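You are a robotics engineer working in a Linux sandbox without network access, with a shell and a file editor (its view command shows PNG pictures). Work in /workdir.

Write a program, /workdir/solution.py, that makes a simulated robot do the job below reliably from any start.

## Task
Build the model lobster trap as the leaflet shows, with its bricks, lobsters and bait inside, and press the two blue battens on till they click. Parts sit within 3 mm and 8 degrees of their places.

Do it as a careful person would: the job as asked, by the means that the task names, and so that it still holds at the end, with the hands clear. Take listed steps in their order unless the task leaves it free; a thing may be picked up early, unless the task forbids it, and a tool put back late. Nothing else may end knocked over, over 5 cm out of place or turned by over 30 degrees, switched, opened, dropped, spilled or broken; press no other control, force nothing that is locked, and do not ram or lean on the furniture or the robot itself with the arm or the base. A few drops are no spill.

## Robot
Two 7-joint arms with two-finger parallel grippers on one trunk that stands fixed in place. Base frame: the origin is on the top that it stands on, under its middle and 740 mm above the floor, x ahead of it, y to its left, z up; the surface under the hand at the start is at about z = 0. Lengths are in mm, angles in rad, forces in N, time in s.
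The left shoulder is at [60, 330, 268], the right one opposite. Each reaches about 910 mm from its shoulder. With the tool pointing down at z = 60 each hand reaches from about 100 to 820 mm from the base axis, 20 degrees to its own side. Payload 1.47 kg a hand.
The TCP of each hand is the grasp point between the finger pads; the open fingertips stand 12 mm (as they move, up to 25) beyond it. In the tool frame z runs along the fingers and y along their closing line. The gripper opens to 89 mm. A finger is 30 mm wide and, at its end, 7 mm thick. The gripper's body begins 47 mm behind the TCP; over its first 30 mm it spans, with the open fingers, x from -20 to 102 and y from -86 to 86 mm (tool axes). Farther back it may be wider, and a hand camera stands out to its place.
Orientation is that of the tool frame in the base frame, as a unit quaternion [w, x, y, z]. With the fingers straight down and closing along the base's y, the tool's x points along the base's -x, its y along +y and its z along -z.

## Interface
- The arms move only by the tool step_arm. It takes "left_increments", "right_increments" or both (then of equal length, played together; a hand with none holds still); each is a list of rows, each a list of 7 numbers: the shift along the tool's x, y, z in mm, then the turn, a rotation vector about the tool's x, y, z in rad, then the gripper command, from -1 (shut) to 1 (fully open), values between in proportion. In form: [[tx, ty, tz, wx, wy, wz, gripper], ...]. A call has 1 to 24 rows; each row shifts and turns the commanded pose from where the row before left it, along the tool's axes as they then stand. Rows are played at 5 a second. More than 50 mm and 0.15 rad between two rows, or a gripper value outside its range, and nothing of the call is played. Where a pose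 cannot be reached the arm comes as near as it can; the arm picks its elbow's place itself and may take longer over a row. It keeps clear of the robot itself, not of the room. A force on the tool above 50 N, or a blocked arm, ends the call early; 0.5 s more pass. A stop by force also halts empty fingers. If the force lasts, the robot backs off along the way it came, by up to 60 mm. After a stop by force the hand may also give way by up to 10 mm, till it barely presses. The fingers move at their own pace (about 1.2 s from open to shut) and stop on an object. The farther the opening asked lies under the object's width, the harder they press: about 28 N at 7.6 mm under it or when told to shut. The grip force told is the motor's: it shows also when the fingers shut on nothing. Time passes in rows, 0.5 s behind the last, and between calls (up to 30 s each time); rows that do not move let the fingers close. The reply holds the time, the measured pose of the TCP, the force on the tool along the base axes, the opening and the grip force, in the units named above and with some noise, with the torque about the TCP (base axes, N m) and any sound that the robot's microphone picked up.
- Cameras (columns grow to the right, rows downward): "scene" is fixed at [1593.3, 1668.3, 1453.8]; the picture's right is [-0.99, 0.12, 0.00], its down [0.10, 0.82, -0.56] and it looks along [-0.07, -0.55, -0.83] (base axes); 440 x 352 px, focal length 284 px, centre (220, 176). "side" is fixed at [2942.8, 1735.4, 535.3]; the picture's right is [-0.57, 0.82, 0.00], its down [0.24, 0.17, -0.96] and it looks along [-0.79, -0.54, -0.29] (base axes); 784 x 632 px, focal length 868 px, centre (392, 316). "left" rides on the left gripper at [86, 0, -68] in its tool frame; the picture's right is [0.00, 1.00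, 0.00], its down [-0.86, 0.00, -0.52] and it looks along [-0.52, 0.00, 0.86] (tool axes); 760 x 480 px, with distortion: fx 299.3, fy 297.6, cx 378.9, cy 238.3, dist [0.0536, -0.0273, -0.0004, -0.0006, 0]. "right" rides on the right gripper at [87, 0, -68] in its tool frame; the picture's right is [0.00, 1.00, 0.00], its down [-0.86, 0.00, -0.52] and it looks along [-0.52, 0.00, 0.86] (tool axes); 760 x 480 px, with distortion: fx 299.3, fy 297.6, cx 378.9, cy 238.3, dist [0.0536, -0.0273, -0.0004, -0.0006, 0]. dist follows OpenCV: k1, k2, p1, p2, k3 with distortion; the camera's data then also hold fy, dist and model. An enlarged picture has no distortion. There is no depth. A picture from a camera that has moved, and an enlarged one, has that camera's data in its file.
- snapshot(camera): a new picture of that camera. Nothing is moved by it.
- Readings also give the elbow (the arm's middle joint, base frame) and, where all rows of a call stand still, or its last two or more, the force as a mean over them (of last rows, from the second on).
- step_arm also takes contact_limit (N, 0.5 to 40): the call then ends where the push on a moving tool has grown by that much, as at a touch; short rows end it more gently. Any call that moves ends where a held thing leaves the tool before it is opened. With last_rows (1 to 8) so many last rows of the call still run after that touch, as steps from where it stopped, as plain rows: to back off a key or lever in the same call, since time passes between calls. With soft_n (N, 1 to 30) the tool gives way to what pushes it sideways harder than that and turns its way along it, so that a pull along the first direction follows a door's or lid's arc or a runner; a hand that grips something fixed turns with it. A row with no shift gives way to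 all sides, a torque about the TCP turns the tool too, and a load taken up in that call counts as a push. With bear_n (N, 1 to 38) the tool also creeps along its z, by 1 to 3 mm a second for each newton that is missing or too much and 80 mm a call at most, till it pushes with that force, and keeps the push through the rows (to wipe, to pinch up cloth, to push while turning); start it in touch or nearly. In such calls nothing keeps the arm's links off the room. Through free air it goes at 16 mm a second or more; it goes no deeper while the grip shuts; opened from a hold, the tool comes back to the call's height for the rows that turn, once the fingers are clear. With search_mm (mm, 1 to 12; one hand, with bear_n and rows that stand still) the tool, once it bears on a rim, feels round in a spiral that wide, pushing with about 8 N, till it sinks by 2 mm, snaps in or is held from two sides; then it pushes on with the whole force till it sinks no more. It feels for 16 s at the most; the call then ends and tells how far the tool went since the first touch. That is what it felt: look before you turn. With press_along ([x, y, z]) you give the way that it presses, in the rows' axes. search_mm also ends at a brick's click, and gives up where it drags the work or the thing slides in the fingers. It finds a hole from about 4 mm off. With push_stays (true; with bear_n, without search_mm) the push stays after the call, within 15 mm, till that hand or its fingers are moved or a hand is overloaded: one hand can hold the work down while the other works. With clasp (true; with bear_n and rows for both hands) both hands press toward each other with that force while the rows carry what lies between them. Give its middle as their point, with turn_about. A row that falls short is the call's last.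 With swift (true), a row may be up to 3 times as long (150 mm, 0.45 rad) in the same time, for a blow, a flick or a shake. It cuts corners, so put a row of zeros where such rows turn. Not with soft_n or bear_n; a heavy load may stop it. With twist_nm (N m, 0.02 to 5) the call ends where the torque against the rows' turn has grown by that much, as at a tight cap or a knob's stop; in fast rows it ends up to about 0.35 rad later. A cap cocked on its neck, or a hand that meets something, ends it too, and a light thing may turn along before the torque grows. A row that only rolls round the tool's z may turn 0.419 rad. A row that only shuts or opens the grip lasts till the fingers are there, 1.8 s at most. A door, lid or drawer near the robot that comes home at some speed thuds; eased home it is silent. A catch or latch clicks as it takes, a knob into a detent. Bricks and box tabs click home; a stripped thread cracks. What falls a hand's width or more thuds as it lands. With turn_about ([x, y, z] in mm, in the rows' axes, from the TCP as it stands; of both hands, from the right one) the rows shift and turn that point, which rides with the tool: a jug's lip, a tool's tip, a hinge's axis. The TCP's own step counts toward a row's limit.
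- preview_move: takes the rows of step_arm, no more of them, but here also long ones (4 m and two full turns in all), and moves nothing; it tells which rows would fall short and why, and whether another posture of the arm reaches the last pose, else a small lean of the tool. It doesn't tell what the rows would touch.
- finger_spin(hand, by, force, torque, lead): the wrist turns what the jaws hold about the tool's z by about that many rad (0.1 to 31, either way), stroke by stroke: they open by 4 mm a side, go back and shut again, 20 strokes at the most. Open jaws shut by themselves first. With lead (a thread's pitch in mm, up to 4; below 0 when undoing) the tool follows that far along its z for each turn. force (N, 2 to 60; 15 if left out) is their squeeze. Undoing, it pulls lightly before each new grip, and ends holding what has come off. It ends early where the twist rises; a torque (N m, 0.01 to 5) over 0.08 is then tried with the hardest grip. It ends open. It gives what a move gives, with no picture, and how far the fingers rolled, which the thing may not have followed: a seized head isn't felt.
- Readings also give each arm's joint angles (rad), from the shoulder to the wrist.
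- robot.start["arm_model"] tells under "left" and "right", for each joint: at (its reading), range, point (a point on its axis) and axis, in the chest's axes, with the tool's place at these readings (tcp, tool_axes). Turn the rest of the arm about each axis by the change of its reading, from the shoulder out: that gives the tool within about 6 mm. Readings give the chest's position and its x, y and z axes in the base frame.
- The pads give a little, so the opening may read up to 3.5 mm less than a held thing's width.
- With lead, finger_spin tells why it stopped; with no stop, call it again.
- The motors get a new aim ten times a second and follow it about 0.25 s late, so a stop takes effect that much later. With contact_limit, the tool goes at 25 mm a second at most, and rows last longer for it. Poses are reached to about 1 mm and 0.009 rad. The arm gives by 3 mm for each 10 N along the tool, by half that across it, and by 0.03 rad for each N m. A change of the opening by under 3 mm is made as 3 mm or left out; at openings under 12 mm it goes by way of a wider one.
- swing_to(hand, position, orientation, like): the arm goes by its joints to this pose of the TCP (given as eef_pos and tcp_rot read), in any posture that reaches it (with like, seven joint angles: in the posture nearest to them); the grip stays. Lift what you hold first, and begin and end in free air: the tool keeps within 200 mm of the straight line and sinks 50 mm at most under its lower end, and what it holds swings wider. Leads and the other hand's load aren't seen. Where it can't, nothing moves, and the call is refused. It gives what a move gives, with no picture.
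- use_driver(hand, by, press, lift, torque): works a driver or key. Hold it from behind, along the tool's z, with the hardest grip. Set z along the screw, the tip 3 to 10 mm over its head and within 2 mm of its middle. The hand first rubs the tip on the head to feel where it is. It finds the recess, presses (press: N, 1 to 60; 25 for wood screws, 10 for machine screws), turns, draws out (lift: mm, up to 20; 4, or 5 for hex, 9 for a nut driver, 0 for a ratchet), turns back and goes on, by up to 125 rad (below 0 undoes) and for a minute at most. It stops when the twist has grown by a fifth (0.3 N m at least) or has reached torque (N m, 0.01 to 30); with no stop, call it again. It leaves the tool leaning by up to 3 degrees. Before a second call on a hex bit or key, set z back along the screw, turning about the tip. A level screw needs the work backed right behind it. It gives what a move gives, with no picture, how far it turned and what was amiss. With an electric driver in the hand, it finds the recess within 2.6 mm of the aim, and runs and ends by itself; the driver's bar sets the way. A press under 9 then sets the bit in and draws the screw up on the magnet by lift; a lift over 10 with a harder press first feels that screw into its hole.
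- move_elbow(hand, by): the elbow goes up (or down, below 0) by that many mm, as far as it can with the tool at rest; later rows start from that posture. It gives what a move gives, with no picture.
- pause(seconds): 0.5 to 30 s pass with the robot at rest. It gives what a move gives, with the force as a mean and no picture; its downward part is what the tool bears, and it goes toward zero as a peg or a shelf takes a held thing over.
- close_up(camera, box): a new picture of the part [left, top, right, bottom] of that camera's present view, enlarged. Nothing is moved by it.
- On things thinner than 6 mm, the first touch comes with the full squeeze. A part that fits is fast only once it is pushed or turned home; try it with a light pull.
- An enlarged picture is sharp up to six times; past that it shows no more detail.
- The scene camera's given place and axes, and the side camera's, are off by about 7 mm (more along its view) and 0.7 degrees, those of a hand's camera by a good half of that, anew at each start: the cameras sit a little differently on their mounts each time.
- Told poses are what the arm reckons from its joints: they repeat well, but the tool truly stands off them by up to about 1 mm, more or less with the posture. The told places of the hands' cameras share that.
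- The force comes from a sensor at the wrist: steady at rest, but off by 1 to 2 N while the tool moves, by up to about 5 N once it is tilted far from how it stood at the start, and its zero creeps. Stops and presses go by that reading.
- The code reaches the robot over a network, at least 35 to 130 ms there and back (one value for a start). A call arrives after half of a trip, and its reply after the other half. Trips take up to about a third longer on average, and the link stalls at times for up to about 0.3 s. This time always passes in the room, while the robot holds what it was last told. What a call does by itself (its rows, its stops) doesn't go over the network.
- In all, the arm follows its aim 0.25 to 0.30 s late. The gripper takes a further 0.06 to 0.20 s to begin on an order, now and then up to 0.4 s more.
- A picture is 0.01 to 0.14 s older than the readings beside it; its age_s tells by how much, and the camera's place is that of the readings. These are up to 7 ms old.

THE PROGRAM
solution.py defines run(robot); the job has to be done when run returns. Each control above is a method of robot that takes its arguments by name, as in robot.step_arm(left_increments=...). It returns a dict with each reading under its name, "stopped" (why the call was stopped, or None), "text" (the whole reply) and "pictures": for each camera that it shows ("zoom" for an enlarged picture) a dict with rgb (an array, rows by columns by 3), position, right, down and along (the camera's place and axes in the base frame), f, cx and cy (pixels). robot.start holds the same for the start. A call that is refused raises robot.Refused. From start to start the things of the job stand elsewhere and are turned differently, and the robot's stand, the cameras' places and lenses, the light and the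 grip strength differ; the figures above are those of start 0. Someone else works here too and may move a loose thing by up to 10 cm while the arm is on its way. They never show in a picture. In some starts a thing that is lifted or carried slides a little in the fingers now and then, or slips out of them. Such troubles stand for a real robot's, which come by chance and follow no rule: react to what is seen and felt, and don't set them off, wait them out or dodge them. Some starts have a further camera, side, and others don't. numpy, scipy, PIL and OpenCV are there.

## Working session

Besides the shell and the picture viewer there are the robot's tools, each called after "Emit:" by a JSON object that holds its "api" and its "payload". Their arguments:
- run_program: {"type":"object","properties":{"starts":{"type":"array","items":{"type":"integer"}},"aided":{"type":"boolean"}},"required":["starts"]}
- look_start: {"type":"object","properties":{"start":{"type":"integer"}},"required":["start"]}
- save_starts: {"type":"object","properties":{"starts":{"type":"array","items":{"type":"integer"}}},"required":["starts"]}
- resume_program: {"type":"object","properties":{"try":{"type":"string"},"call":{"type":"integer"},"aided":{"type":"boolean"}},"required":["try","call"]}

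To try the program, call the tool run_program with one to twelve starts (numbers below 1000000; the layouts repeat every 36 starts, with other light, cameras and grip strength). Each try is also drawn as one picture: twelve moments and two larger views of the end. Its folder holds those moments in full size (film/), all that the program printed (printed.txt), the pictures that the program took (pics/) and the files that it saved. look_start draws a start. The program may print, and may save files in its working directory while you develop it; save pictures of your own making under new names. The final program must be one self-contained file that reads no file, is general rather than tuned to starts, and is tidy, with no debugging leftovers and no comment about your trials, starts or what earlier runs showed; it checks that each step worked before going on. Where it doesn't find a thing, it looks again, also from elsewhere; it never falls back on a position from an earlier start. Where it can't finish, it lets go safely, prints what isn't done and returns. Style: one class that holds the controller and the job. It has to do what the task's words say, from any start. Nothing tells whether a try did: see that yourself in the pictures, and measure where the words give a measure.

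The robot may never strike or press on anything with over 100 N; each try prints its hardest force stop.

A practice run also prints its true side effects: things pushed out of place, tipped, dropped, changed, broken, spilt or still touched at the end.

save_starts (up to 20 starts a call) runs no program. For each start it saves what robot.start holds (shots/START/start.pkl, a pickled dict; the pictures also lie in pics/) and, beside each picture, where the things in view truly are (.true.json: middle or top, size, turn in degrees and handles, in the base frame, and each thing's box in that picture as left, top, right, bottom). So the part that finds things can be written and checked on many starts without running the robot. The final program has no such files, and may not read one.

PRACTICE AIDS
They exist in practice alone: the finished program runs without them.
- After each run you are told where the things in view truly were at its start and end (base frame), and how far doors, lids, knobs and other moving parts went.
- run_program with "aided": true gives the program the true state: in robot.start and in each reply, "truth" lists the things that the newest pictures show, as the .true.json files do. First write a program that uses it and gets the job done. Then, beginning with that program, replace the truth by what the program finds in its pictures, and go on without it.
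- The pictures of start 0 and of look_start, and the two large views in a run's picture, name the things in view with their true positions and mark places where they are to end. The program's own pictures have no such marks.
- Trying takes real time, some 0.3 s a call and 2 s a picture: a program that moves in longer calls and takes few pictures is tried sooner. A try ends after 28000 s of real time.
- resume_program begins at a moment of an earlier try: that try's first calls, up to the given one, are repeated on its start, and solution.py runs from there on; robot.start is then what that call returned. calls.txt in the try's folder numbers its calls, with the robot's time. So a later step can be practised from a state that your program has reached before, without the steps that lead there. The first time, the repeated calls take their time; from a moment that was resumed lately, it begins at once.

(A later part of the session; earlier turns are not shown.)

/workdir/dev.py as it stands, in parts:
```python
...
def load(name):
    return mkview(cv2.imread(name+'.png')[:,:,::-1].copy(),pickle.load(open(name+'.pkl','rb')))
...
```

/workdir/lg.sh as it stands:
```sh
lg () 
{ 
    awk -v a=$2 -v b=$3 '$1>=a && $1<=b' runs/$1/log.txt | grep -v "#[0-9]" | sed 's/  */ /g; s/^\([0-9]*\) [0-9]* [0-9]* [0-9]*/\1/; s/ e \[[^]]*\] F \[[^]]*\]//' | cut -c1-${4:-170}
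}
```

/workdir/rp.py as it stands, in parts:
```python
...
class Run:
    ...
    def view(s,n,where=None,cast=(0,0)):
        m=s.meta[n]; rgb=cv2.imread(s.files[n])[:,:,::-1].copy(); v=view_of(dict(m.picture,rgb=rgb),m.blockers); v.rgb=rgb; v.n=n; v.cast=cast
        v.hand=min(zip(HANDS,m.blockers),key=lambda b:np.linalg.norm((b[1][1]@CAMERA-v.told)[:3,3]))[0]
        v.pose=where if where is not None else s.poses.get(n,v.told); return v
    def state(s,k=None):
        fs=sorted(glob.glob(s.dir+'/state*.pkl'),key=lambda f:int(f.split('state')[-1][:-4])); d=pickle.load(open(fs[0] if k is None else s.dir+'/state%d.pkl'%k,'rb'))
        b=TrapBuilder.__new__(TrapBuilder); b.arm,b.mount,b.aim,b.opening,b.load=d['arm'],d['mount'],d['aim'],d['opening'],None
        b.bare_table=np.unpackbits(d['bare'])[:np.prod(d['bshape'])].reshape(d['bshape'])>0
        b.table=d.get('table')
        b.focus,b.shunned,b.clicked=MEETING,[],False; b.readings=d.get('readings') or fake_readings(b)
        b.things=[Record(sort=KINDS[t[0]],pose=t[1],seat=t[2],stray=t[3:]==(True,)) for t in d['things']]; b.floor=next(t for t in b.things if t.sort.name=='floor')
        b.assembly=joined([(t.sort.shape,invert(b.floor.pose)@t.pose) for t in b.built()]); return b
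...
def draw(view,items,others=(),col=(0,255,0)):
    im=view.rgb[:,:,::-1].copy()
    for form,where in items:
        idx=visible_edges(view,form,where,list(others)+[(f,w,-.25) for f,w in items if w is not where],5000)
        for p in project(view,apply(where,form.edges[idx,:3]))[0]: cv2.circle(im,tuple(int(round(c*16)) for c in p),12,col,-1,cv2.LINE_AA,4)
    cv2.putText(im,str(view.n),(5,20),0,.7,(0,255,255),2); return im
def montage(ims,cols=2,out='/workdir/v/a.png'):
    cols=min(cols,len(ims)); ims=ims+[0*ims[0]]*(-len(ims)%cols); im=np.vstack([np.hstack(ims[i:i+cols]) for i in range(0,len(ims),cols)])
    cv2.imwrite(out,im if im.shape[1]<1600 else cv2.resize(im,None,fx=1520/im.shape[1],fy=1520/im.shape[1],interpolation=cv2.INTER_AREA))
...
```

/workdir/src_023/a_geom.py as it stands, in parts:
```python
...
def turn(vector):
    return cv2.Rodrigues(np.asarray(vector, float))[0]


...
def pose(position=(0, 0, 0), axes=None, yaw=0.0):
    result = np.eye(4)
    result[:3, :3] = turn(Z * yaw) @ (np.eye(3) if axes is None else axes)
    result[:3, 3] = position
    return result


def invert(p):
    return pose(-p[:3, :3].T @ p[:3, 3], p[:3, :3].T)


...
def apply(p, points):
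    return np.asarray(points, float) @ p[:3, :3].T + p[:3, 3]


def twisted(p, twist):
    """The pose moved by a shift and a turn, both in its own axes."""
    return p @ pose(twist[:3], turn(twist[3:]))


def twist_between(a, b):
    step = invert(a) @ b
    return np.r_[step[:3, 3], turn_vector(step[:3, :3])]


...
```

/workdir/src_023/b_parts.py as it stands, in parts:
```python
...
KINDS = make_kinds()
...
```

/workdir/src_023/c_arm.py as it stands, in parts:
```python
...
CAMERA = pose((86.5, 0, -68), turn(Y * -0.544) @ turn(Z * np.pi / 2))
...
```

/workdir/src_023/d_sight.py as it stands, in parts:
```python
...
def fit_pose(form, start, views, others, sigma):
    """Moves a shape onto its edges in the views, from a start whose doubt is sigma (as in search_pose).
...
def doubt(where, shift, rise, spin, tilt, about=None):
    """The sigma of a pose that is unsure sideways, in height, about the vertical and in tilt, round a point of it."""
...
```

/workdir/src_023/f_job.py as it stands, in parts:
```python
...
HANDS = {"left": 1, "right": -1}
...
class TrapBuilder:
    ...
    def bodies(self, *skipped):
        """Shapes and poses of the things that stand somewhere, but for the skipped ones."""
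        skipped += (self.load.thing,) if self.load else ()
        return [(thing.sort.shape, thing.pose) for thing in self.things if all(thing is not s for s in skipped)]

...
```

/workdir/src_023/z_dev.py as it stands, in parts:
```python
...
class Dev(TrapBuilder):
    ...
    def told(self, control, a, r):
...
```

```bash
cd /workdir && cat rp.py && cat acc.py
```

```text
"offline access to a run: R=Run('010_start0'); R.view(n); R.fits[k]; R.show(k)"
import sys,pickle,json,glob,time
exec(''.join(open('/workdir/src/'+f+'.py').read() for f in 'a_geom b_parts c_arm d_sight e_plan f_job'.split()))
np.set_printoptions(precision=2,suppress=True,linewidth=170); cv2.setNumThreads(1)
class Run:
    def __init__(s,name):
        s.dir='/workdir/runs/'+name; s.files=sorted(glob.glob(s.dir+'/pics/*_zoom.png'),key=lambda f:int(f.split('/')[-1].split('_')[0])); s.meta={}; s.fits=[]; s.poses={}
        U=pickle.Unpickler(open(s.dir+'/fits.pkl','rb'))
        try:
            while 1:
                r=U.load()
                if isinstance(r,tuple): s.fits.append(r); s.poses.update({x[0]:x[1] for x in r[2] if x[0] not in s.poses})
                else: s.meta[r.n]=r
        except (EOFError,pickle.UnpicklingError): pass
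        s.files=s.files[len(s.files)-len(s.meta):]
    def view(s,n,where=None,cast=(0,0)):
        m=s.meta[n]; rgb=cv2.imread(s.files[n])[:,:,::-1].copy(); v=view_of(dict(m.picture,rgb=rgb),m.blockers); v.rgb=rgb; v.n=n; v.cast=cast
        v.hand=min(zip(HANDS,m.blockers),key=lambda b:np.linalg.norm((b[1][1]@CAMERA-v.told)[:3,3]))[0]
        v.pose=where if where is not None else s.poses.get(n,v.told); return v
    def state(s,k=None):
        fs=sorted(glob.glob(s.dir+'/state*.pkl'),key=lambda f:int(f.split('state')[-1][:-4])); d=pickle.load(open(fs[0] if k is None else s.dir+'/state%d.pkl'%k,'rb'))
        b=TrapBuilder.__new__(TrapBuilder); b.arm,b.mount,b.aim,b.opening,b.load=d['arm'],d['mount'],d['aim'],d['opening'],None
        b.bare_table=np.unpackbits(d['bare'])[:np.prod(d['bshape'])].reshape(d['bshape'])>0
        b.table=d.get('table')
        b.focus,b.shunned,b.clicked=MEETING,[],False; b.readings=d.get('readings') or fake_readings(b)
        b.things=[Record(sort=KINDS[t[0]],pose=t[1],seat=t[2],stray=t[3:]==(True,)) for t in d['things']]; b.floor=next(t for t in b.things if t.sort.name=='floor')
        b.assembly=joined([(t.sort.shape,invert(b.floor.pose)@t.pose) for t in b.built()]); return b
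    def args(s,k):
        form,start,vs,others,sigma,f=s.fits[k]; return form,start,[s.view(*x) for x in vs],others,sigma
    def show(s,*ks):
        ims=[]
        for k in ks:
            form,start,vs,others,sigma=s.args(k); ims+=[draw(v,[(form,s.fits[k][5].pose)],others) for v in vs]
        montage(ims)
def fake_readings(b):
    r={}
    for h in HANDS:
        x,y,z,w=Rotation.from_matrix(b.aim[h][:3,:3]).as_quat()
        r.update({h+'_tcp_rot':[w,x,y,z],h+'_eef_pos':b.aim[h][:3,3],h+'_joint angles':postures(b.arm[h],b.aim[h][None])[0][0],h+'_finger_gap':b.opening[h]})
    return r
def draw(view,items,others=(),col=(0,255,0)):
    im=view.rgb[:,:,::-1].copy()
    for form,where in items:
        idx=visible_edges(view,form,where,list(others)+[(f,w,-.25) for f,w in items if w is not where],5000)
        for p in project(view,apply(where,form.edges[idx,:3]))[0]: cv2.circle(im,tuple(int(round(c*16)) for c in p),12,col,-1,cv2.LINE_AA,4)
    cv2.putText(im,str(view.n),(5,20),0,.7,(0,255,255),2); return im
def montage(ims,cols=2,out='/workdir/v/a.png'):
    cols=min(cols,len(ims)); ims=ims+[0*ims[0]]*(-len(ims)%cols); im=np.vstack([np.hstack(ims[i:i+cols]) for i in range(0,len(ims),cols)])
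    cv2.imwrite(out,im if im.shape[1]<1600 else cv2.resize(im,None,fx=1520/im.shape[1],fy=1520/im.shape[1],interpolation=cv2.INTER_AREA))
if __name__=='__main__':
    R=Run(sys.argv[1])
    if sys.argv[2]=='v': montage([draw(R.view(int(n)),[]) for n in sys.argv[3:]])
    else: R.show(*map(int,sys.argv[2:]))
"acc.py RUNPREFIX : true slide of carried parts in the tool frame, and errors of the last in-hand fit relative to the trap"
from rp import *
import re,collections
NAMES={'bead':'bait bead','lobster':'toy lobster','brick':'ballast brick','lath':'top lath','buoy':'model buoy'}
def true_mid(R,ns,name,near):
    best=None
    for n in ns:
        try: tr=pickle.load(open(R.dir+'/truth%d.pkl'%n,'rb'))
        except FileNotFoundError: continue
        for t in tr:
            if t['name']==NAMES.get(name,name) and 'centre' in t:
                m=np.array(t['centre'],float)
                if best is None or np.linalg.norm(m-near)<np.linalg.norm(best-near): best=m
    return best if best is not None and np.linalg.norm(best-near)<20 else None
if __name__=='__main__':
  out=collections.defaultdict(list)
  for d in sorted(glob.glob('runs/%s_start*'%sys.argv[1])):
    R=Run(d[5:]); L=open(d+'/log.txt').read().split('\n'); first=None
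    for i,l in enumerate(L):
        m=re.search(r' plan (\w+) \S+ (\d+)',l)
        if m: hand,width=m[1],m[2]
        if l.endswith(' insert'): first=None; 
        m=re.search(r'#(\d+) ([a-z ]+) \[(\d+), (\d+)\] sh',l)
        if m and m[2] not in('floor','trap'):
            k=int(m[1]); form,start,vs,others,sigma,f=R.fits[k]; tool=R.meta[int(m[3])].blockers[list(HANDS).index(hand)][1]
            if first is None: first=invert(tool)@start
            last=(m[2],k,tool,(int(m[3]),int(m[4])),form)
        if re.search(r' lower .*False',l):
            name,k,tool,ns,form=last; goal=np.array(re.search(r'\[(.*)\]',l)[1].split(),float)
            cands=[R.fits[j][5] for j in (k-2,k-1,k) if R.fits[j][0] is form]; best=cands[0]
            for c in cands[1:]:
                if grade(c)>grade(best)+0.04: best=c
            mid=apply(best.pose,form.middle); t=true_mid(R,ns,name,mid)
            if t is not None:
                out[name+width].append(np.r_[apply(invert(tool),t)-apply(first,form.middle),(mid-t)@tool[:3,:3],int(d.split('start')[1]),k])
  for n,v in out.items():
    v=np.array(v); med=np.median(v,0); print(n,len(v),'slide med',med[:3],'err med',med[3:6],'sd',v[:,3:6].std(0))
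    for r in v:
        if np.abs(r[:6]-med[:6]).max()>1.8: print('    ',r[:3].round(1),r[3:6].round(1),r[6:])
```

```bash
cd /workdir && grep -h "mount" runs/023_start*/log.txt | sed 's/  */ /g' | cut -c1-170; head -60 runs/023_start39/log.txt | sed 's/  */ /g' | cut -c1-190
```

```text
22 53 6 77 mount [ 3.03 -3.55 -4.02 3.29 0.25 4.87] [ 0.41 -3.09 -0.89 1.92 -0.02 2.18] [484.63 -28.49 23. ] [ 0.07 -0.06] [ 0.06 -0.03]
34 92 14 133 mount [ 3.02 -3.75 -4.64 3.01 0.27 4.77] [ 0.14 -3.4 -0.78 1.42 0.29 1.97] [484.61 -28.71 23. ] [ 0.07 -0.06] [ 0.06 -0.03]
22 53 6 73 mount [ 0.44 -2.09 8.18 -1.79 -0.48 1.31] [-0.73 1.47 4.72 -0.28 -0.82 1.78] [474.85 -40.83 23. ] [-0.11 0.06] [ 0.02 -0.05]
34 92 14 134 mount [ 1.76 -1.75 11.79 -1.91 -3.47 2.27] [-0.84 2.07 4.85 0.67 -0.62 0.65] [474.42 -40.78 23. ] [-0.11 0.06] [ 0.02 -0.05]
22 54 5 75 mount [ 1.07 -4.68 1.18 1.04 -2.63 -1.35] [-1.7 -0.17 6.69 0.97 -0.46 1.49] [498.38 -46.6 23. ] [ 0.08 -0.07] [ 0.07 -0.07]
34 93 14 142 mount [ 1.41 -4.62 2.06 1.18 -3.22 -1.16] [-1.98 1.03 7.95 2.97 -0. 1.52] [498.44 -47.04 23. ] [ 0.08 -0.07] [ 0.07 -0.07]
22 54 6 80 mount [-4.68 0.33 -3.45 1.22 0.23 -5.89] [-2.9 0.99 3.43 1.77 -1.27 -1.73] [524.17 16.54 23. ] [-0.04 -0.01] [-0.04 -0. ]
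34 92 14 138 mount [-3.38 -0.69 -4.72 -0.35 -1.94 -5.55] [-2.32 1.94 4.54 3.44 -2.28 -1.7 ] [524.1 16.03 23. ] [-0.04 -0.01] [-0.04 -0. ]
22 53 6 80 mount [ 4.41 0.36 -3.16 2.32 2.47 3.87] [ 1.35 -3.19 5.52 -1.29 1.28 -0.61] [580.8 -57.15 23. ] [ 0.03 -0.06] [-0.03 -0.03]
35 94 14 144 mount [ 4.06 -0.76 -4.91 1.03 3.31 5.78] [ 1.15 -2.28 6.92 -0.35 1.85 -0.98] [580.29 -58.35 23. ] [ 0.03 -0.06] [-0.03 -0.03]
22 54 5 74 mount [-3.77 0.86 1.87 1.02 -0.77 0.12] [-1.32 0.98 5.1 -7.53 -3.14 -2.67] [503.77 -40.22 23. ] [ 0.07 -0.03] [ 0.06 -0.03]
34 92 14 132 mount [-3.79 1.52 2.78 2.08 -0.55 0.2 ] [ -1.44 -0.99 5.03 -11.05 -2.83 -2.65] [503.64 -40.23 23. ] [ 0.07 -0.03] [ 0.06 -0.03]
22 53 6 74 mount [ 0.28 -2.21 -0.68 3.48 0.19 7.27] [-2.87 -2.73 -0.19 -2.15 -5.85 0.7 ] [ 549.72 -111.6 23. ] [ 0.1 -0.09] [ 0.02 -0.02]
34 92 14 134 mount [ 0.34 -1.11 -0.13 5.01 0.3 6.67] [-2.15 -2.56 0.13 -2. -7.24 1.13] [ 549.92 -111.42 23. ] [ 0.1 -0.09] [ 0.02 -0.02]
22 50 5 68 mount [-4.19 -5.98 2.36 0.11 -3.46 2.92] [-1.93 0.5 -9.87 5.24 -0.5 1.66] [482.34 51. 23. ] [ 0.01 -0. ] [-0.02 0. ]
33 88 13 122 mount [-4.04 -6.01 4.43 -0.46 -3.48 2.3 ] [ -0.95 -0.74 -13.15 3.49 -1.54 2.12] [482.55 52.4 23. ] [ 0.01 -0. ] [-0.02 0. ]
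22 54 6 79 mount [ 2.14 -1.65 1.89 -2.22 1.23 -4.66] [ 3.81 -0.22 1.93 3.51 -2.17 2.9 ] [456.32 -44.82 23. ] [0. 0.01] [-0.03 0.03]
34 94 14 139 mount [ 2.17 -2.53 2.19 -3.45 1.25 -4.48] [ 4.3 0.83 2.95 5.17 -2.98 2.67] [456.34 -44.86 23. ] [0. 0.01] [-0.03 0.03]
22 52 6 79 mount [-4.77 -7.16 7.95 -0.52 -5.53 6.58] [-2.09 -0.4 3.4 -3.46 1.34 -6.78] [439.2 -27.52 23. ] [ 0.07 -0.04] [0.03 0.02]
34 91 14 138 mount [-4.48 -4.48 11.81 4.76 -6.98 6.07] [-1.16 -1.06 3.91 -4.4 -0.13 -3.61] [440.39 -26.44 23. ] [ 0.07 -0.04] [0.03 0.02]
22 54 6 81 mount [ 4.17 -2.33 3.35 -0.13 1.97 13.82] [0.23 2.22 6.64 4.38 1.12 1.51] [531.35 75.89 23. ] [-0.03 0.06] [0. 0.03]
34 92 14 144 mount [ 3.65 -2.24 3.92 -0.19 2.97 15.41] [0.23 2.59 7.24 4.99 1.4 0.27] [530.85 75.8 23. ] [-0.03 0.06] [0. 0.03]
22 55 6 86 mount [-3.01 -1.78 2.6 -4.19 -2.19 -3.54] [-1.46 -0.33 -1.88 -2.68 1.68 -3.46] [460.91 6.74 23. ] [ 0.08 -0.06] [ 0.11 -0.07]
33 94 15 149 mount [-2.96 -2.44 3.17 -5.23 -2.31 -3.93] [-1.96 -1.24 -3.03 -4.15 2.59 -2.44] [461.06 7.03 23. ] [ 0.08 -0.06] [ 0.11 -0.07]
0 0 1 0 survey
1 2 1 3 > step l 9 [413.6 207.6 372.6] e [ 0. -0.1 -0.2] F [-0.2 -0.3 -0.2] g 88.8 q3 -0.68 q7 -2.52 L9324 
2 4 1 4 > step r 2 [ 300.5 -498.9 413.8] e [0. 0. 0.] F [ 0.1 0.3 -0.1] g 88.8 q3 -0.54 q7 -2.52 L9295 
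2 4 1 4 swing right [ 405.92 -335.88 398.43]
3 10 1 11 > swin r 0 [ 406. -335.9 398.6] e [-105.2 163.3 13.8] F [ 0.1 -0.3 0. ] g 88.8 q3 -0.01 q7 2.60 L9296 
3 10 1 11 swing left [405.92 335.88 398.43]
4 17 1 19 > swin l 0 [406. 335.9 398.7] e [ 7.6 128.3 -26.1] F [ 0.4 -0.1 0.3] g 88.8 q3 -0.01 q7 2.60 L9296 
5 18 1 21 > step l 6 [406. 335.9 398.6] e [-0. 0.1 -0.2] F [ 0.2 -0.3 0.2] g 88.8 q3 -0.01 q7 2.60 L9296 
7 22 1 28 > step l 16 [557.4 369.3 398.1] e [-0.2 0.1 0.3] F [ 0. -0.1 -0.1] g 88.8 q3 -0.09 q7 1.12 L9305 
9 27 1 34 > step l 17 [599.3 212.2 398. ] e [-0.1 0.4 0.4] F [-0.4 0.2 -0.1] g 88.8 q3 -0.02 q7 -0.37 L9310 
11 31 1 40 > step l 17 [442.3 170.8 398.6] e [-0. 0.4 -0.2] F [ 0.1 -0.3 0. ] g 88.8 q3 -0.03 q7 -1.86 L9299 
12 31 1 42 park left
13 34 1 45 > step l 14 [380. 520. 380.2] e [ 0. 0. -0.2] F [ 0. -0.3 -0.3] g 88.8 q3 -0.37 q7 -1.98 L9309 
14 36 1 47 > step r 6 [ 405.9 -335.8 398.6] e [ 0. 0.1 -0.2] F [-0.1 -0.3 0.4] g 88.8 q3 -0.01 q7 2.60 L9296 
16 40 1 53 > step r 16 [ 557. -369.2 398.1] e [-0.5 0.2 0.2] F [-0.5 0. 0. ] g 88.8 q3 -0.10 q7 1.12 L9305 
18 44 1 59 > step r 17 [ 599.5 -213.1 398.2] e [-0.3 0.5 0.2] F [-0.3 0.1 0.2] g 88.8 q3 -0.03 q7 -0.37 L9310 
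20 48 1 65 > step r 17 [ 442.3 -171.2 398.3] e [-0.5 -0.6 -0. ] F [ 0.2 0. -0.1] g 88.8 q3 -0.03 q7 -1.86 L9299 
21 48 1 66 park right
22 52 1 69 > step r 14 [ 380. -520.1 380.5] e [-0.1 0. -0.5] F [-0.1 0.1 0.2] g 88.8 q3 -0.37 q7 -1.98 L9309 
22 52 5 77 locate #0 floor [0, 1, 2, 3, 4, 5, 6, 7] 0.59/0.98[441. -25. 23.]
22 52 6 79 mount [-4.77 -7.16 7.95 -0.52 -5.53 6.58] [-2.09 -0.4 3.4 -3.46 1.34 -6.78] [439.2 -27.52 23. ] [ 0.07 -0.04] [0.03 0.02]
22 52 10 86 locate #1 leaflet [0, 1, 2, 3, 4, 5, 6, 7] 0.61/0.65[ 291. -314. 135.]
22 52 12 89 locate #2 tray [0, 1, 2, 3, 4, 5, 6, 7] 0.69/0.74[ 686. -213. 9.] 0.65/0.82[250. 200. 8.]
22 52 12 89 inspect [439.2 -27.52 23. ] 160 2 
23 68 12 105 > step l 20 [408.7 -79.7 196.8] e [ 0.2 0.3 -0. ] F [ 0. -0.1 -0.1] g 88.8 q3 0.35 q7 -1.31 L284 
25 73 12 112 > step l 24 [485. 11.5 196.3] e [-0.2 -0.5 0.4] F [ 0.1 -0.2 0.1] g 88.8 q3 0.01 q7 1.49 L337 
26 74 12 114 > step l 2 [484.9 11.5 196.4] e [-0.2 -0.5 0.3] F [ 0.1 -0.5 -0.1] g 88.8 q3 0.01 q7 1.49 L337 
27 74 12 115 inspect [439.2 -27.52 23. ] 160 2 
27 74 13 115 park left False 
28 79 13 120 > step l 19 [379.2 519.8 380.8] e [ 0.2 -0.8 -0.8] F [ 0. -0.3 0.1] g 88.8 q3 -0.52 q7 1.75 L443 
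29 80 13 122 > move l 0 16.53512717455976 [379.1 519.6 380.8] e [ 0.1 -1. -0.8] F [-0.1 -0.1 0.1] g 88.8 q3 -0.48 q7 1.74 L442 
30 84 13 126 > step r 19 [428.2 32. 196.7] e [ 0.3 -0.5 0.1] F [-0.4 0. 0.2] g 88.8 q3 0.33 q7 -1.07 L26 
32 90 13 133 > step r 24 [469.3 -80.3 196.7] e [0.5 0.3 0.1] F [-0.3 0.1 0. ] g 88.8 q3 0.14 q7 1.76 L31 
33 91 13 135 > step r 2 [469.3 -80.3 196.7] e [0.5 0.3 0.1] F [-0.3 0.1 0.4] g 88.8 q3 0.14 q7 1.76 L31 
34 91 14 138 mount [-4.48 -4.48 11.81 4.76 -6.98 6.07] [-1.16 -1.06 3.91 -4.4 -0.13 -3.61] [440.39 -26.44 23. ] [ 0.07 -0.04] [0.03 0.02]
34 91 15 138 inspect [ 686.4 -212.73 8.96] 230
35 97 15 145 > step r 16 [ 489.6 -376.9 358. ] e [0.4 0.7 0. ] F [-0.3 0.2 0.2] g 88.8 q3 -0.19 q7 2.33 L31 
37 102 15 153 > step r 24 [ 490.1 -170.4 357.7] e [-78.2 -93.8 4.6] F [-0.4 -0.1 0.2] g 88.8 q3 -0.08 q7 -0.25 L37 
38 106 15 157 > step r 16 [489.9 -48.7 358.2] e [ 0.1 -0.7 -0.2] F [-0.3 0. -0.2] g 88.8 q3 0.06 q7 -1.83 L31 
40 108 15 161 > step r 8 [ 445.6 -125.8 358.4] e [ 0.1 -0.7 -0.4] F [0. 0.2 0.2] g 88.8 q3 0.01 q7 -2.28 L42 
41 108 15 162 inspect [250.14 200.18 8.45] 230
42 111 15 165 > step l 11 [270. 318.3 293.5] e [ 0.4 -1. -0. ] F [ 0.2 -0.2 0.3] g 88.8 q3 -0.04 q7 1.68 L456 
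44 116 15 171 > step l 21 [340.7 124. 293.3] e [-1.1 0.1 -0. ] F [0. 0. 0.5] g 88.8 q3 -0.33 q7 0.13 L398 
45 117 15 172 > move l 0 16.26718447385997 [340.8 124. 293.3] e [-1. 0.1 -0. ] F [0. 0. 0.3] g 88.8 q3 -0.30 q7 0.11 L398 
47 122 15 178 > step l 21 [137.7 159.9 293.5] e [ 0. 0.6 -0.1] F [ 0. -0.3 0. ] g 88.8 q3 -0.38 q7 -1.34 L372 
48 124 15 179 > move l 0 42.30279439072274 [137.7 159.8 293.4] e [0. 0.5 0. ] F [ 0.3 -0.1 0.4] g 88.8 q3 -0.16 q7 -1.65 L372 
49 124 16 184 locate #3 bead [12, 13, 14] 0.10/0.00[ 839. -230. 28.] 0.06/0.00[ 616. -119. 32.]
49 124 16 185 locate #4 bead [15, 16, 17] 0.87/0.96[241. 275. 30.] 0.22/0.04[389. -63. 28.]
49 124 18 190 locate lobster [12, 13, 14] 
49 124 19 197 locate #5 lobster [15, 16, 17] 0.79/1.00[308. 308. 18.] 0.74/1.00[386. 229. 19.]
49 124 21 205 locate #6 brick [12, 13, 14] 0.14/0.00[ 768. -254. 25.] 0.13/0.00[ 735. -284. 26.] 0.11/0.00[ 837. -215. 14.]
49 124 23 212 locate #7 brick [15, 16, 17] 0.89/1.00[287. 222. 24.] 0.87/1.00[414. 314. 10.]
49 124 25 220 locate #8 side panel [12, 13, 14] 0.82/0.88[ 581. -308. 51.] 0.72/0.94[ 619. -275. 51.] 0.17/0.22[728. -36. 52.]
49 124 26 228 locate #9 side panel [15, 16, 17] 0.23/0.99[444. 311. 52.] 0.18/0.76[421. 323. 52.]
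49 124 27 233 locate #10 end frame [12, 13, 14] 0.34/0.70[ 595. -254. 61.] 0.33/0.60[ 571. -288. 61.] 0.20/0.56[ 651. -203. 61.]
49 124 28 238 locate #11 end frame [15, 16, 17] 0.74/0.99[261. 69. 60.] 0.76/0.93[197. 133. 60.] 0.52/0.89[229. 101. 60.]
49 124 29 243 locate #12 net frame [12, 13, 14] 0.37/0.67[ 570. -286. 53.] 0.22/0.55[ 651. -202. 53.]
49 124 30 248 locate #13 net frame [15, 16, 17] 0.67/0.97[229. 101. 52.] 0.60/0.88[197. 133. 52.]
49 124 31 258 locate #14 lath [12, 13, 14] 0.79/1.00[ 729. -175. 29.] 0.78/1.00[ 763. -144. 29.] 0.78/1.00[ 696. -205. 29.] 0.74/1.00[ 662. -236. 29.] 0.33/0.83[ 614. -277. 30.]
49 124 33 267 locate #15 lath [15, 16, 17] 0.26/0.99[472. 283. 30.] 0.23/0.99[438. 341. 30.] 0.22/0.99[457. 323. 30.] 0.17/0.99[483. 296. 30.]
```

```bash
cd /workdir && cat > t34.py <<'EOF'
"replay calibration with per-view residuals"
from rp import *
R=Run(sys.argv[1]); b=R.state(); d=pickle.load(open(sorted(glob.glob(R.dir+'/state*.pkl'),key=lambda f:int(f.split('state')[-1][:-4]))[0],'rb'))
views=[R.view(n) for n in range(12)]
tr=pickle.load(open(R.dir+'/truth8.pkl','rb'))
print([t for t in tr if 'floor' in t['name']])
for v in views: v.cast=d['cast'][v.hand]; v.pose=twisted(v.told,b.mount[v.hand])
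where=b.floor.pose; form=b.assembly; ims=[]
print(where)
for v in views:
    others=[(f,w,0) for f,w in b.bodies(b.floor) if f is KINDS['leaflet'].shape or f is KINDS['tray'].shape]
    fit=fit_pose(form,where,[v],others,doubt(where,6,.5,.012,.002))
    fit=fit_pose(form,fit.pose,[v],others,doubt(where,1.5,2,.004,.006))
    print(v.n,v.hand,'%.2f'%fit.share,fit.count,twist_between(where,fit.pose)*(1,1,1,1e3,1e3,1e3))
    ims.append(draw(v,[(form,where)],others))
montage(ims[8:])
EOF
python t34.py 023_start39
```

```text
[{'name': 'trap floor', 'centre': [441.0, -24.0, 23.0], 'size': [258.0, 180.0, 46.0], 'yaw': 143.0, 'tilt': 0, 'foot_top_z': [0.0, 46.0]}]
[[ -0.79  -0.61   0.   440.39]
 [  0.61  -0.79   0.   -26.44]
 [  0.     0.     1.     0.  ]
 [  0.     0.     0.     1.  ]]
0 left 0.85 607 [ 1.47 -0.57  0.67  0.02  3.05 -0.37]
1 left 0.85 1284 [ 0.82 -1.44  1.02  3.92  1.54  0.14]
2 left 0.87 1292 [ 0.4  -1.32  0.58 -0.2  -0.67  0.87]
3 left 0.88 1345 [ 0.45 -0.18  0.12 -1.98  1.36  0.89]
4 right 0.85 975 [-0.16  0.62 -0.64  2.49 -1.42 -2.02]
5 right 0.77 1294 [-0.02  0.55 -0.34  1.62 -3.21 -3.67]
6 right 0.89 1329 [-0.65  0.8   0.33  1.31 -1.25 -1.07]
7 right 0.89 1317 [ 0.02  0.97 -0.07  1.21  0.12 -0.87]
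8 left 0.84 1292 [ 0.64 -0.5   0.27 -0.65  0.78  0.27]
9 left 0.83 1301 [ 0.1  -3.26  0.62  1.49  0.65  0.28]
10 right 0.85 1311 [-0.92  0.27  0.37  2.86  0.29  1.3 ]
11 right 0.85 1309 [-1.51  0.04  0.13  3.35  0.3   0.4 ]
```

View /workdir/v/a.png

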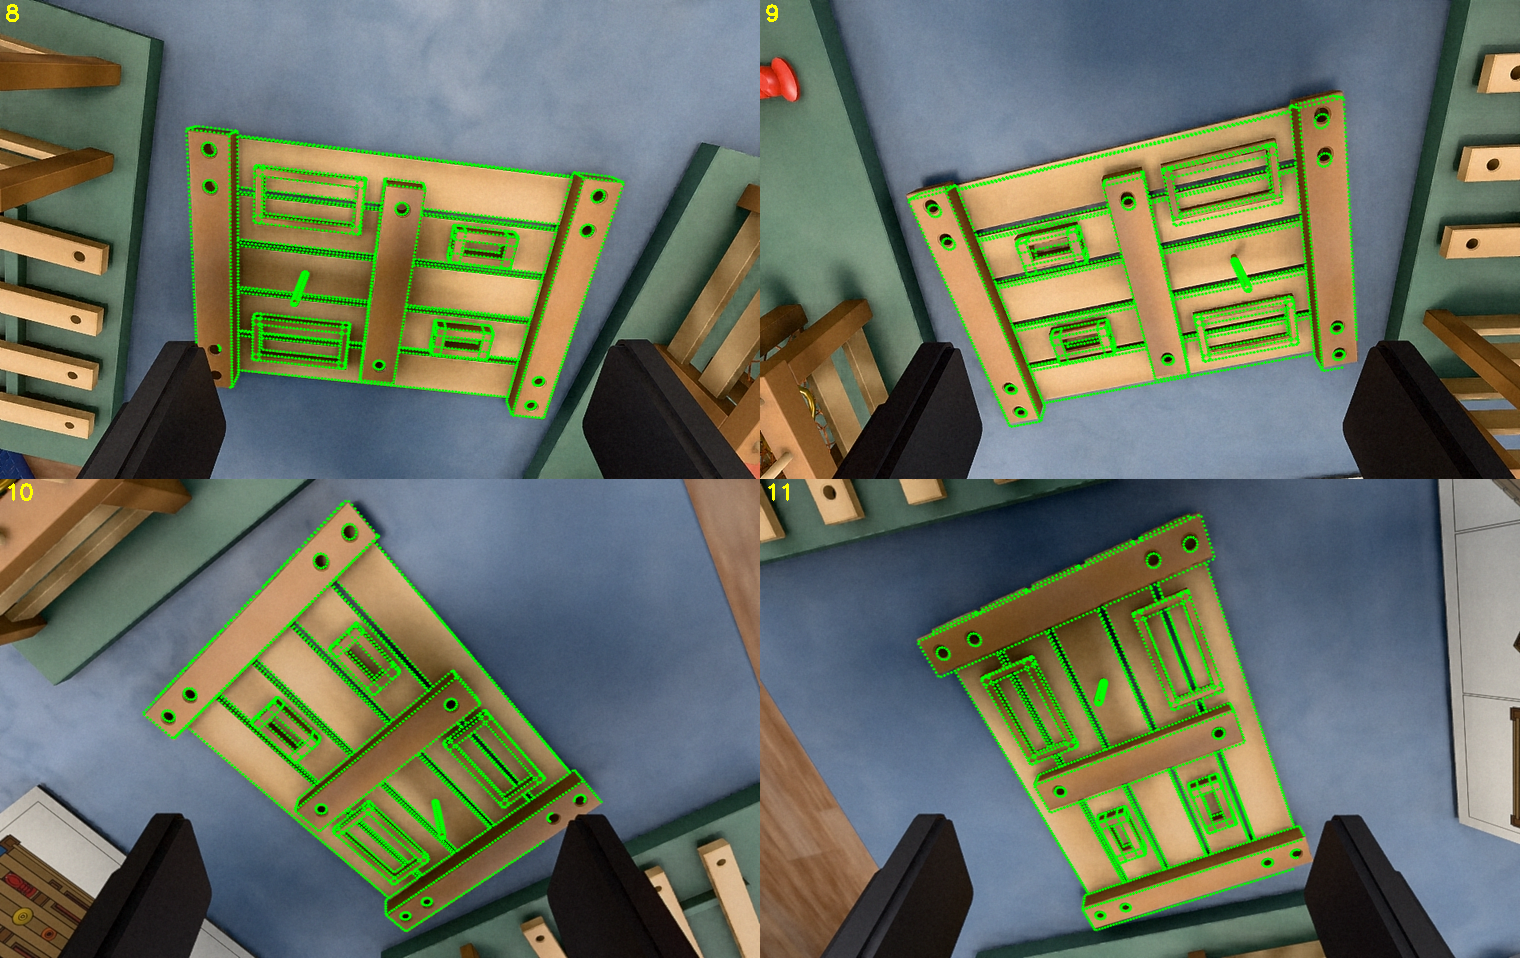

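```bash
cd /workdir && python acc.py 023 2>&1 | cut -c1-140 | head -70
```

```text
bead24 12 slide med [-0.18 -0.13  0.13] err med [ 0.17 -0.09  0.43] sd [1.01 0.58 0.42]
     [ 0.4  0.5 -3.6] [ 0.  -0.6  0.4] [19. 32.]
     [-2.5  1.2 -1. ] [ 3.6 -1.5  0.5] [39. 30.]
lobster21 24 slide med [-0.25 -0.14 -0.43] err med [0.09 0.08 0.81] sd [0.62 0.53 0.45]
     [-1.6 -0.1 -1.8] [1.9 0.5 1.1] [39. 42.]
     [-0.8 -0.  -3.1] [1.8 0.4 1.4] [39. 54.]
brick24 14 slide med [-0.32  0.1  -0.5 ] err med [ 0.3  -0.2   0.61] sd [0.89 0.56 0.38]
     [-0.7  0.1  2.4] [-0.1 -0.3  0.1] [102.  66.]
     [-0.1 -0.  -4.4] [1.8 0.7 0.7] [39. 83.]
     [-2.5 -0.8 -0.6] [2.6 0.6 0.7] [ 39. 111.]
side panel5 24 slide med [-0.32  0.15 -0.42] err med [-0.04 -0.07  1.03] sd [0.57 0.94 0.49]
     [-0.9  0.2  2.7] [-1.   0.1  1. ] [100.  94.]
     [-1.   0.4 15.3] [ 0.3 -0.   0.1] [133. 110.]
     [ 1.5  2.2 -1.7] [-1.6 -2.8  0.4] [ 39. 144.]
     [ 1.   2.1 -0.7] [-0.  -2.7  0.8] [ 39. 156.]
     [-0.1 -0.3  2.9] [-1.1  0.6  2.2] [59. 99.]
end frame16 24 slide med [-0.16 -0.16 -0.34] err med [-0.3   0.15  0.58] sd [0.71 0.54 0.48]
     [-1.  -0.3  3.1] [0.2 0.7 0.1] [ 26. 114.]
     [-0.6  0.2  4.6] [ 0.8 -0.2 -0.1] [ 27. 117.]
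     [ 2.1 -1.4 -1.6] [-2.5  1.4  0.2] [ 39. 168.]
     [ 0.7 -1.5 -2.4] [-1.7  0.8  0.6] [ 39. 180.]
net frame16 12 slide med [ 0.22  0.   -0.55] err med [-0.14 -0.12  0.71] sd [0.63 0.55 0.53]
     [-0.  -0.1  3.4] [ 0.5 -0.2  0.1] [ 26. 138.]
     [ 2.3 -1.5 -0.6] [-1.6  1.3  0.5] [ 39. 192.]
     [-1.8 -0.1 -1.4] [0.7 0.1 1.9] [ 53. 147.]
lath18 47 slide med [-0.05 -0.07 -0.3 ] err med [-0.07  0.09  0.54] sd [0.58 0.51 0.48]
     [ 0.5 -0.5  2.2] [-0.1  0.9  0.3] [ 19. 164.]
     [-2.2 -0.4  0.3] [0.8 0.3 0.1] [ 27. 203.]
     [ 3.3  2.  -0.4] [-1.6 -2.4  0. ] [ 39. 204.]
     [-1.6  0.  -2.5] [1.3 0.4 1.8] [ 39. 216.]
     [-2.5  0.3 -1.1] [1.7 0.1 0.7] [ 39. 228.]
buoy30 11 slide med [-0.09  0.07 -0.55] err med [-0.1  -0.04  1.02] sd [0.65 0.31 0.4 ]
     [-1.4 -0.5  1.6] [-0.3  0.6  0.9] [132. 205.]
     [-2.6 -0.2 -0.6] [0.2 0.5 1. ] [ 59. 207.]
brick56 13 slide med [-0.35 -0.17 -0.11] err med [0.08 0.1  0.44] sd [0.54 0.43 0.5 ]
     [ 0.6 -0.1  3.8] [-0.2 -0.1  0.5] [27. 66.]
     [-1.2 -0.5 -2.7] [1.1 0.6 1. ] [39. 66.]
```

```bash
cd /workdir && cat > t35.py <<'EOF'
"collect single-view floor sights of runs -> sights_RUN.pkl"
from rp import *
for name in sys.argv[1:]:
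    R=Run(name); b=R.state(); d=pickle.load(open(sorted(glob.glob(R.dir+'/state*.pkl'),key=lambda f:int(f.split('state')[-1][:-4]))[0],'rb'))
    out=[]; jobs=[]
    fix=[(f,w,0) for f,w in b.bodies(b.floor) if f is KINDS['leaflet'].shape]
    for n in range(12): jobs.append((n,b.assembly,b.floor.pose,fix,None))
    for form,start,vs,others,sigma,f in R.fits:
        if len(vs)==1 and len(form.solids)>=len(b.assembly.solids) and vs[0][0]>=12 and f.share>.5: jobs.append((vs[0][0],form,f.pose,others,vs[0][1]))
    for n,form,where,others,vp in jobs[:50]:
        v=R.view(n); v.cast=d['cast'][v.hand]; v.pose=twisted(v.told,b.mount[v.hand]) if vp is None else vp
        fit=fit_pose(form,where,[v],others,doubt(where,4 if vp is None else 1,.5,.012 if vp is None else .003,.002))
        fit=fit_pose(form,fit.pose,[v],others,doubt(where,1.5,2,.004,.006))
        fit.pose=v.told@invert(v.pose)@fit.pose
        try: tr=[t for t in pickle.load(open(R.dir+'/truth%d.pkl'%n,'rb')) if 'floor' in t['name']]
        except FileNotFoundError: tr=[]
        out.append(Record(n=n,hand=v.hand,told=v.told,fit=fit,truth=(tr[0]['centre'],tr[0]['yaw']) if tr else None,f=v.f,tool=R.meta[n].blockers[list(HANDS).index(v.hand)][1]))
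    pickle.dump((out,b.floor.pose,b.mount),open('v/sights_%s.pkl'%name,'wb')); print(name,len(out),flush=True)
EOF
(python t35.py 023_start39 023_start100 023_start102 023_start132 023_start133 023_start137 &  python t35.py 023_start19 023_start21 023_start26 023_start27 023_start53 023_start59; wait)
```

```text
023_start19 50
023_start39 50
023_start21 50
023_start100 50
023_start26 50
023_start102 50
023_start27 50
023_start132 50
023_start53 50
023_start133 50
023_start59 50
023_start137 50
```

```bash
cd /workdir && cat > t36.py <<'EOF'
from rp import *
def solve(sights,floor,hand_sd=0.0,arm_sd=(0.4,0.0008),fscale=False,prior=(8,8,8,.016,.016,.016),fixed=None):
    hands=list(HANDS); W=[]
    for s in sights:
        step=invert(s.fit.pose)@s.told
        carry=np.block([[step[:3,:3],np.cross(step[:3,3],step[:3,:3].T).T],[np.zeros((3,3)),step[:3,:3]]])
        arm=carry*np.repeat(arm_sd,3)
        W.append(np.linalg.cholesky(np.linalg.inv(np.linalg.inv(s.fit.evidence+np.eye(6)*1e-4)+arm@arm.T)).T)
    def parts(v):
        place=twisted(floor,np.r_[v[:2],0,0,0,v[2]]) if fixed is None else fixed
        return place,dict(zip(hands,v[3:15].reshape(2,6))),dict(zip(hands,v[15:].reshape(2,6)))
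    def res(v):
        place,m,o=parts(v)
        return [twist_between(s.fit.pose,s.told@invert(twisted(s.told,m[s.hand]))@twisted(place,o[s.hand]*np.repeat([hand_sd,hand_sd*.002],3))) for s in sights]
    def misses(v):
        place,m,o=parts(v)
        return np.concatenate([w@r for w,r in zip(W,res(v))]+[m[h]/prior for h in hands]+[v[15:]])
    sc=np.r_[1,1,.005,np.tile(np.repeat([1,.002],3),2),np.ones(12)]
    r=least_squares(misses,np.zeros(27),x_scale=sc,loss='soft_l1'); v=r.x
    return (*parts(v),np.array(res(v)))
def at_tcp(m):
    "shift of a point near the TCP, tool axes"
    return apply(CAMERA@pose(m[:3],turn(m[3:]))@invert(CAMERA),[0,0,20])-[0,0,20]
if __name__=='__main__':
  for name in sys.argv[1:]:
    S,floor,mount=pickle.load(open('v/sights_%s.pkl'%name,'rb'))
    t0=next(s.truth for s in S if s.truth); k=next((i for i,s in enumerate(S) if s.truth and s.truth!=t0),len(S))
    print(name,'unmoved',k,'truth',t0,'used',*[at_tcp(mount[h]) for h in HANDS])
    for label,ss,kw in(('12 hand1',S[:12],dict(hand_sd=1)),('all',S[:k],{}),('all hand1',S[:k],dict(hand_sd=1))):
        place,m,o,r=solve(ss,floor,**kw)
        print('  %-10s'%label,place[:2,3],*[at_tcp(m[h]) for h in HANDS],'off',*[o[h][:3].round(1) for h in HANDS],'rms',np.sqrt((r[:,:3]**2).mean(0)))
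EOF
python t36.py $(cd runs; ls -d 023*)
```

```text
023_start100 unmoved 14 truth ([485.0, -28.0, 23.0], 93.0) used [ 5.87  2.92 -1.77] [3.44 0.12 1.22]
  12 hand1   [484.65 -28.72] [ 5.95  2.8  -1.82] [ 3.44 -0.02  1.12] off [ 0.  -0.4  0. ] [-0.   0.4  0.1] rms [0.29 0.15 0.27]
  all        [484.63 -28.66] [ 5.85  2.65 -1.68] [3.56 0.03 1.27] off [0. 0. 0.] [0. 0. 0.] rms [0.3  0.35 0.29]
  all hand1  [484.69 -28.66] [ 5.92  2.71 -1.64] [ 3.51 -0.    0.78] off [ 0.  -0.4 -0. ] [-0.   0.4  0.5] rms [0.29 0.13 0.29]
023_start102 unmoved 50 truth ([474.0, -41.0, 23.0], 87.0) used [-4.78  1.28 10.83] [-4.22 -0.93  3.14]
  12 hand1   [474.22 -40.75] [-4.75  1.44 10.78] [-4.27 -1.11  2.94] off [-0.5 -0.3  0.2] [0.5 0.3 0. ] rms [0.34 0.19 0.44]
  all        [474.47 -41.34] [-4.5   1.38 11.09] [-3.77 -1.14  2.73] off [0. 0. 0.] [0. 0. 0.] rms [0.71 0.42 0.35]
  all hand1  [474.45 -41.21] [-4.64  1.37 10.05] [-4.12 -1.14  2.38] off [-0.5 -0.3  1.1] [0.5 0.3 0.5] rms [0.4  0.27 0.35]
023_start132 unmoved 14 truth ([499.0, -47.0, 23.0], 92.0) used [2.99 1.05 4.26] [-4.73 -2.02  6.53]
  12 hand1   [498.51 -46.97] [3.03 1.05 4.27] [-4.84 -2.    6.33] off [-0.  -0.2  0.1] [0.  0.2 0.2] rms [0.29 0.16 0.45]
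  all        [498.49 -47.04] [3.05 0.88 4.46] [-5.02 -2.13  6.59] off [0. 0. 0.] [0. 0. 0.] rms [0.28 0.26 0.48]
  all hand1  [498.54 -46.98] [3.08 0.98 4.38] [-4.92 -2.02  6.44] off [ 0.  -0.2  0.1] [-0.   0.2  0.1] rms [0.27 0.16 0.48]
023_start133 unmoved 18 truth ([524.0, 16.0, 23.0], 85.0) used [ 3.   -3.45 -3.71] [-3.71 -2.55  3.18]
  12 hand1   [524.08  15.97] [ 3.12 -3.16 -3.77] [-3.78 -2.35  3.05] off [0.1 0.3 0.1] [-0.1 -0.3  0.2] rms [0.24 0.18 0.26]
  all        [524.08  15.96] [ 3.04 -2.78 -3.6 ] [-3.9  -2.5   3.26] off [0. 0. 0.] [0. 0. 0.] rms [0.29 0.37 0.31]
  all hand1  [524.11  15.95] [ 3.08 -3.08 -3.64] [-3.83 -2.38  3.4 ] off [0.1 0.4 0. ] [-0.1 -0.4 -0.1] rms [0.24 0.17 0.27]
023_start137 unmoved 50 truth ([580.0, -59.0, 23.0], 1.0) used [ 3.28  4.29 -3.72] [-1.66  1.4   7.07]
  12 hand1   [580.28 -58.43] [ 3.63  4.22 -3.79] [-1.69  1.29  7.  ] off [ 0.  -0.5 -0. ] [-0.   0.5  0.1] rms [0.24 0.37 0.19]
  all        [580.17 -58.5 ] [ 3.65  4.1  -3.67] [-1.43  1.45  7.19] off [0. 0. 0.] [0. 0. 0.] rms [0.29 0.54 0.16]
  all hand1  [580.14 -58.41] [ 3.63  4.23 -4.19] [-1.7   1.24  7.11] off [ 0.1 -0.4  0.5] [-0.1  0.4  0.1] rms [0.25 0.27 0.18]
023_start19 unmoved 14 truth ([503.0, -40.0, 23.0], 96.0) used [-2.56 -3.86  1.77] [-2.73 -1.71  3.85]
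  12 hand1   [503.59 -40.13] [-2.7  -3.76  1.97] [-2.53 -1.7   3.68] off [-0.   0.2 -0.1] [ 0.  -0.2  0.2] rms [0.27 0.23 0.57]
  all        [503.6  -40.19] [-2.56 -3.74  1.94] [-2.51 -1.83  4.  ] off [0. 0. 0.] [0. 0. 0.] rms [0.29 0.3  0.53]
  all hand1  [503.59 -40.13] [-2.63 -3.72  2.06] [-2.38 -1.75  3.29] off [ 0.   0.1 -0. ] [-0.  -0.1  0.7] rms [0.25 0.23 0.53]
023_start21 unmoved 50 truth ([550.0, -111.0, 23.0], -168.0) used [1.46 0.19 0.9 ] [ 1.95 -3.06  1.26]
  12 hand1   [ 550.04 -111.35] [1.29 0.13 0.94] [ 1.83 -2.99  1.43] off [-0.3 -0.3  0. ] [ 0.3  0.3 -0.1] rms [0.22 0.29 0.34]
  all        [ 550.22 -111.21] [1.12 0.28 0.92] [ 1.55 -3.31  1.24] off [0. 0. 0.] [0. 0. 0.] rms [0.38 0.38 0.36]
  all hand1  [ 550.18 -111.26] [1.16 0.37 0.94] [ 1.62 -3.21  0.85] off [-0.4 -0.1 -0. ] [0.4 0.1 0.3] rms [0.23 0.31 0.36]
023_start26 unmoved 34 truth ([483.0, 52.0, 23.0], 89.0) used [ 2.81 -4.53  6.86] [  7.74  -1.2  -10.57]
  12 hand1   [482.56  52.5 ] [ 2.77 -4.52  6.97] [  7.82  -1.13 -10.67] off [ 0.1 -0.   0.1] [-0.1  0.  -0. ] rms [0.23 0.14 0.22]
  all        [482.49  52.47] [ 2.66 -4.49  7.16] [  7.91  -1.06 -10.69] off [0. 0. 0.] [0. 0. 0.] rms [0.24 0.19 0.23]
  all hand1  [482.48  52.44] [ 2.66 -4.49  7.12] [  7.85  -1.02 -11.42] off [ 0.1 -0.   0. ] [-0.1  0.   0.7] rms [0.21 0.16 0.24]
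023_start27 unmoved 38 truth ([456.0, -44.0, 23.0], 4.0) used [0.73 2.45 2.89] [-1.78  3.87  2.54]
  12 hand1   [456.35 -44.89] [0.77 2.46 2.66] [-1.89  3.98  2.63] off [-0.1  0.2  0.3] [ 0.1 -0.2  0. ] rms [0.17 0.34 0.25]
  all        [456.23 -44.69] [0.97 2.63 3.11] [-2.11  3.97  2.3 ] off [0. 0. 0.] [0. 0. 0.] rms [0.24 0.33 0.27]
  all hand1  [456.28 -44.76] [0.78 2.56 2.56] [-1.99  4.04  1.7 ] off [-0.2  0.2  0.5] [ 0.2 -0.2  0.6] rms [0.16 0.23 0.26]
023_start39 unmoved 30 truth ([441.0, -24.0, 23.0], 143.0) used [-1.85 -5.49 12.83] [-1.5  -1.08  3.52]
  12 hand1   [440.94 -26.09] [-3.45 -5.64 12.84] [-1.68 -0.66  3.6 ] off [ 0.7 -0.8  0.1] [-0.7  0.8  0. ] rms [0.29 0.37 0.35]
  all        [441.02 -25.56] [-3.55 -5.05 12.8 ] [-2.7  -0.53  3.55] off [0. 0. 0.] [0. 0. 0.] rms [0.79 1.15 0.3 ]
  all hand1  [440.98 -25.99] [-3.72 -5.7  12.9 ] [-1.74 -0.53  3.62] off [ 0.7 -1.  -0.1] [-0.7  1.  -0.3] rms [0.28 0.31 0.33]
023_start53 unmoved 50 truth ([530.0, 76.0, 23.0], 90.0) used [-0.13  3.56  4.49] [-5.52  0.39  5.29]
  12 hand1   [530.69  75.89] [-0.05  3.43  4.36] [-5.48  0.22  5.07] off [-0.5 -0.4  0.1] [0.5 0.4 0.1] rms [0.3  0.17 0.21]
  all        [530.78  75.83] [-0.09  3.42  4.31] [-5.15  0.35  5.22] off [0. 0. 0.] [0. 0. 0.] rms [0.52 0.41 0.25]
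  all hand1  [530.67  75.93] [-0.02  3.43  3.71] [-5.48  0.51  4.64] off [-0.4 -0.3  0.6] [0.4 0.3 0.7] rms [0.21 0.24 0.26]
023_start59 unmoved 46 truth ([461.0, 7.0, 23.0], -129.0) used [-0.01 -3.12  3.52] [ 2.26 -1.57 -2.32]
  12 hand1   [461.05   7.1 ] [ 0.06 -3.1   3.44] [ 2.42 -1.61 -2.33] off [0.1 0.  0.1] [-0.1 -0.  -0.1] rms [0.2  0.17 0.24]
  all        [461.26   7.1 ] [ 0.04 -3.33  3.77] [ 2.45 -1.64 -2.61] off [0. 0. 0.] [0. 0. 0.] rms [0.2  0.25 0.27]
  all hand1  [461.26   7.11] [ 0.01 -3.3   3.41] [ 2.39 -1.66 -3.26] off [-0.   0.   0.3] [ 0.  -0.   0.7] rms [0.18 0.19 0.27]
```

```bash
cd /workdir && . ./lg.sh; grep -n "STATE\|SETBACK" runs/023_start39/log.txt | sed 's/  */ /g' | cut -c1-110 | head -50; 
```

```text
67:49 124 45 321 STATE 49 rss 311
113:75 207 48 464 STATE 75 rss 345
151:96 243 50 532 STATE 96 rss 345
189:117 279 52 604 STATE 117 rss 345
228:139 319 55 690 STATE 139 rss 345
311:197 450 64 1050 SETBACK the brick doesn't go into its seat
366:238 543 67 1375 SETBACK the brick doesn't go into its seat
424:281 634 69 1674 SETBACK the brick doesn't go into its seat
453:302 682 70 1740 STATE 302 rss 345
496:327 730 73 1820 STATE 327 rss 345
536:350 773 75 1898 STATE 350 rss 345
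575:372 807 77 1960 STATE 372 rss 345
616:395 851 80 2036 STATE 395 rss 345
659:419 895 82 2108 STATE 419 rss 345
700:443 932 84 2194 STATE 443 rss 345
743:467 977 88 2279 STATE 467 rss 345
785:491 1024 92 2368 STATE 491 rss 345
822:511 1053 94 2431 STATE 511 rss 345
907:564 1180 118 2636 SETBACK the lath doesn't sit in its seat
922:573 1199 124 2664 STATE 573 rss 534
1056:677 1448 180 2989 SETBACK the fingers didn't get hold of the lath
1081:697 1494 190 3047 STATE 697 rss 577
1106:711 1532 207 3110 SETBACK the fingers can't get at the lath
1121:722 1562 211 3148 STATE 722 rss 577
1281:850 1867 284 3593 SETBACK the lath isn't where it was
1298:862 1893 288 3630 STATE 862 rss 577
1511:1041 2304 390 4234 SETBACK a lath isn't to be found
```

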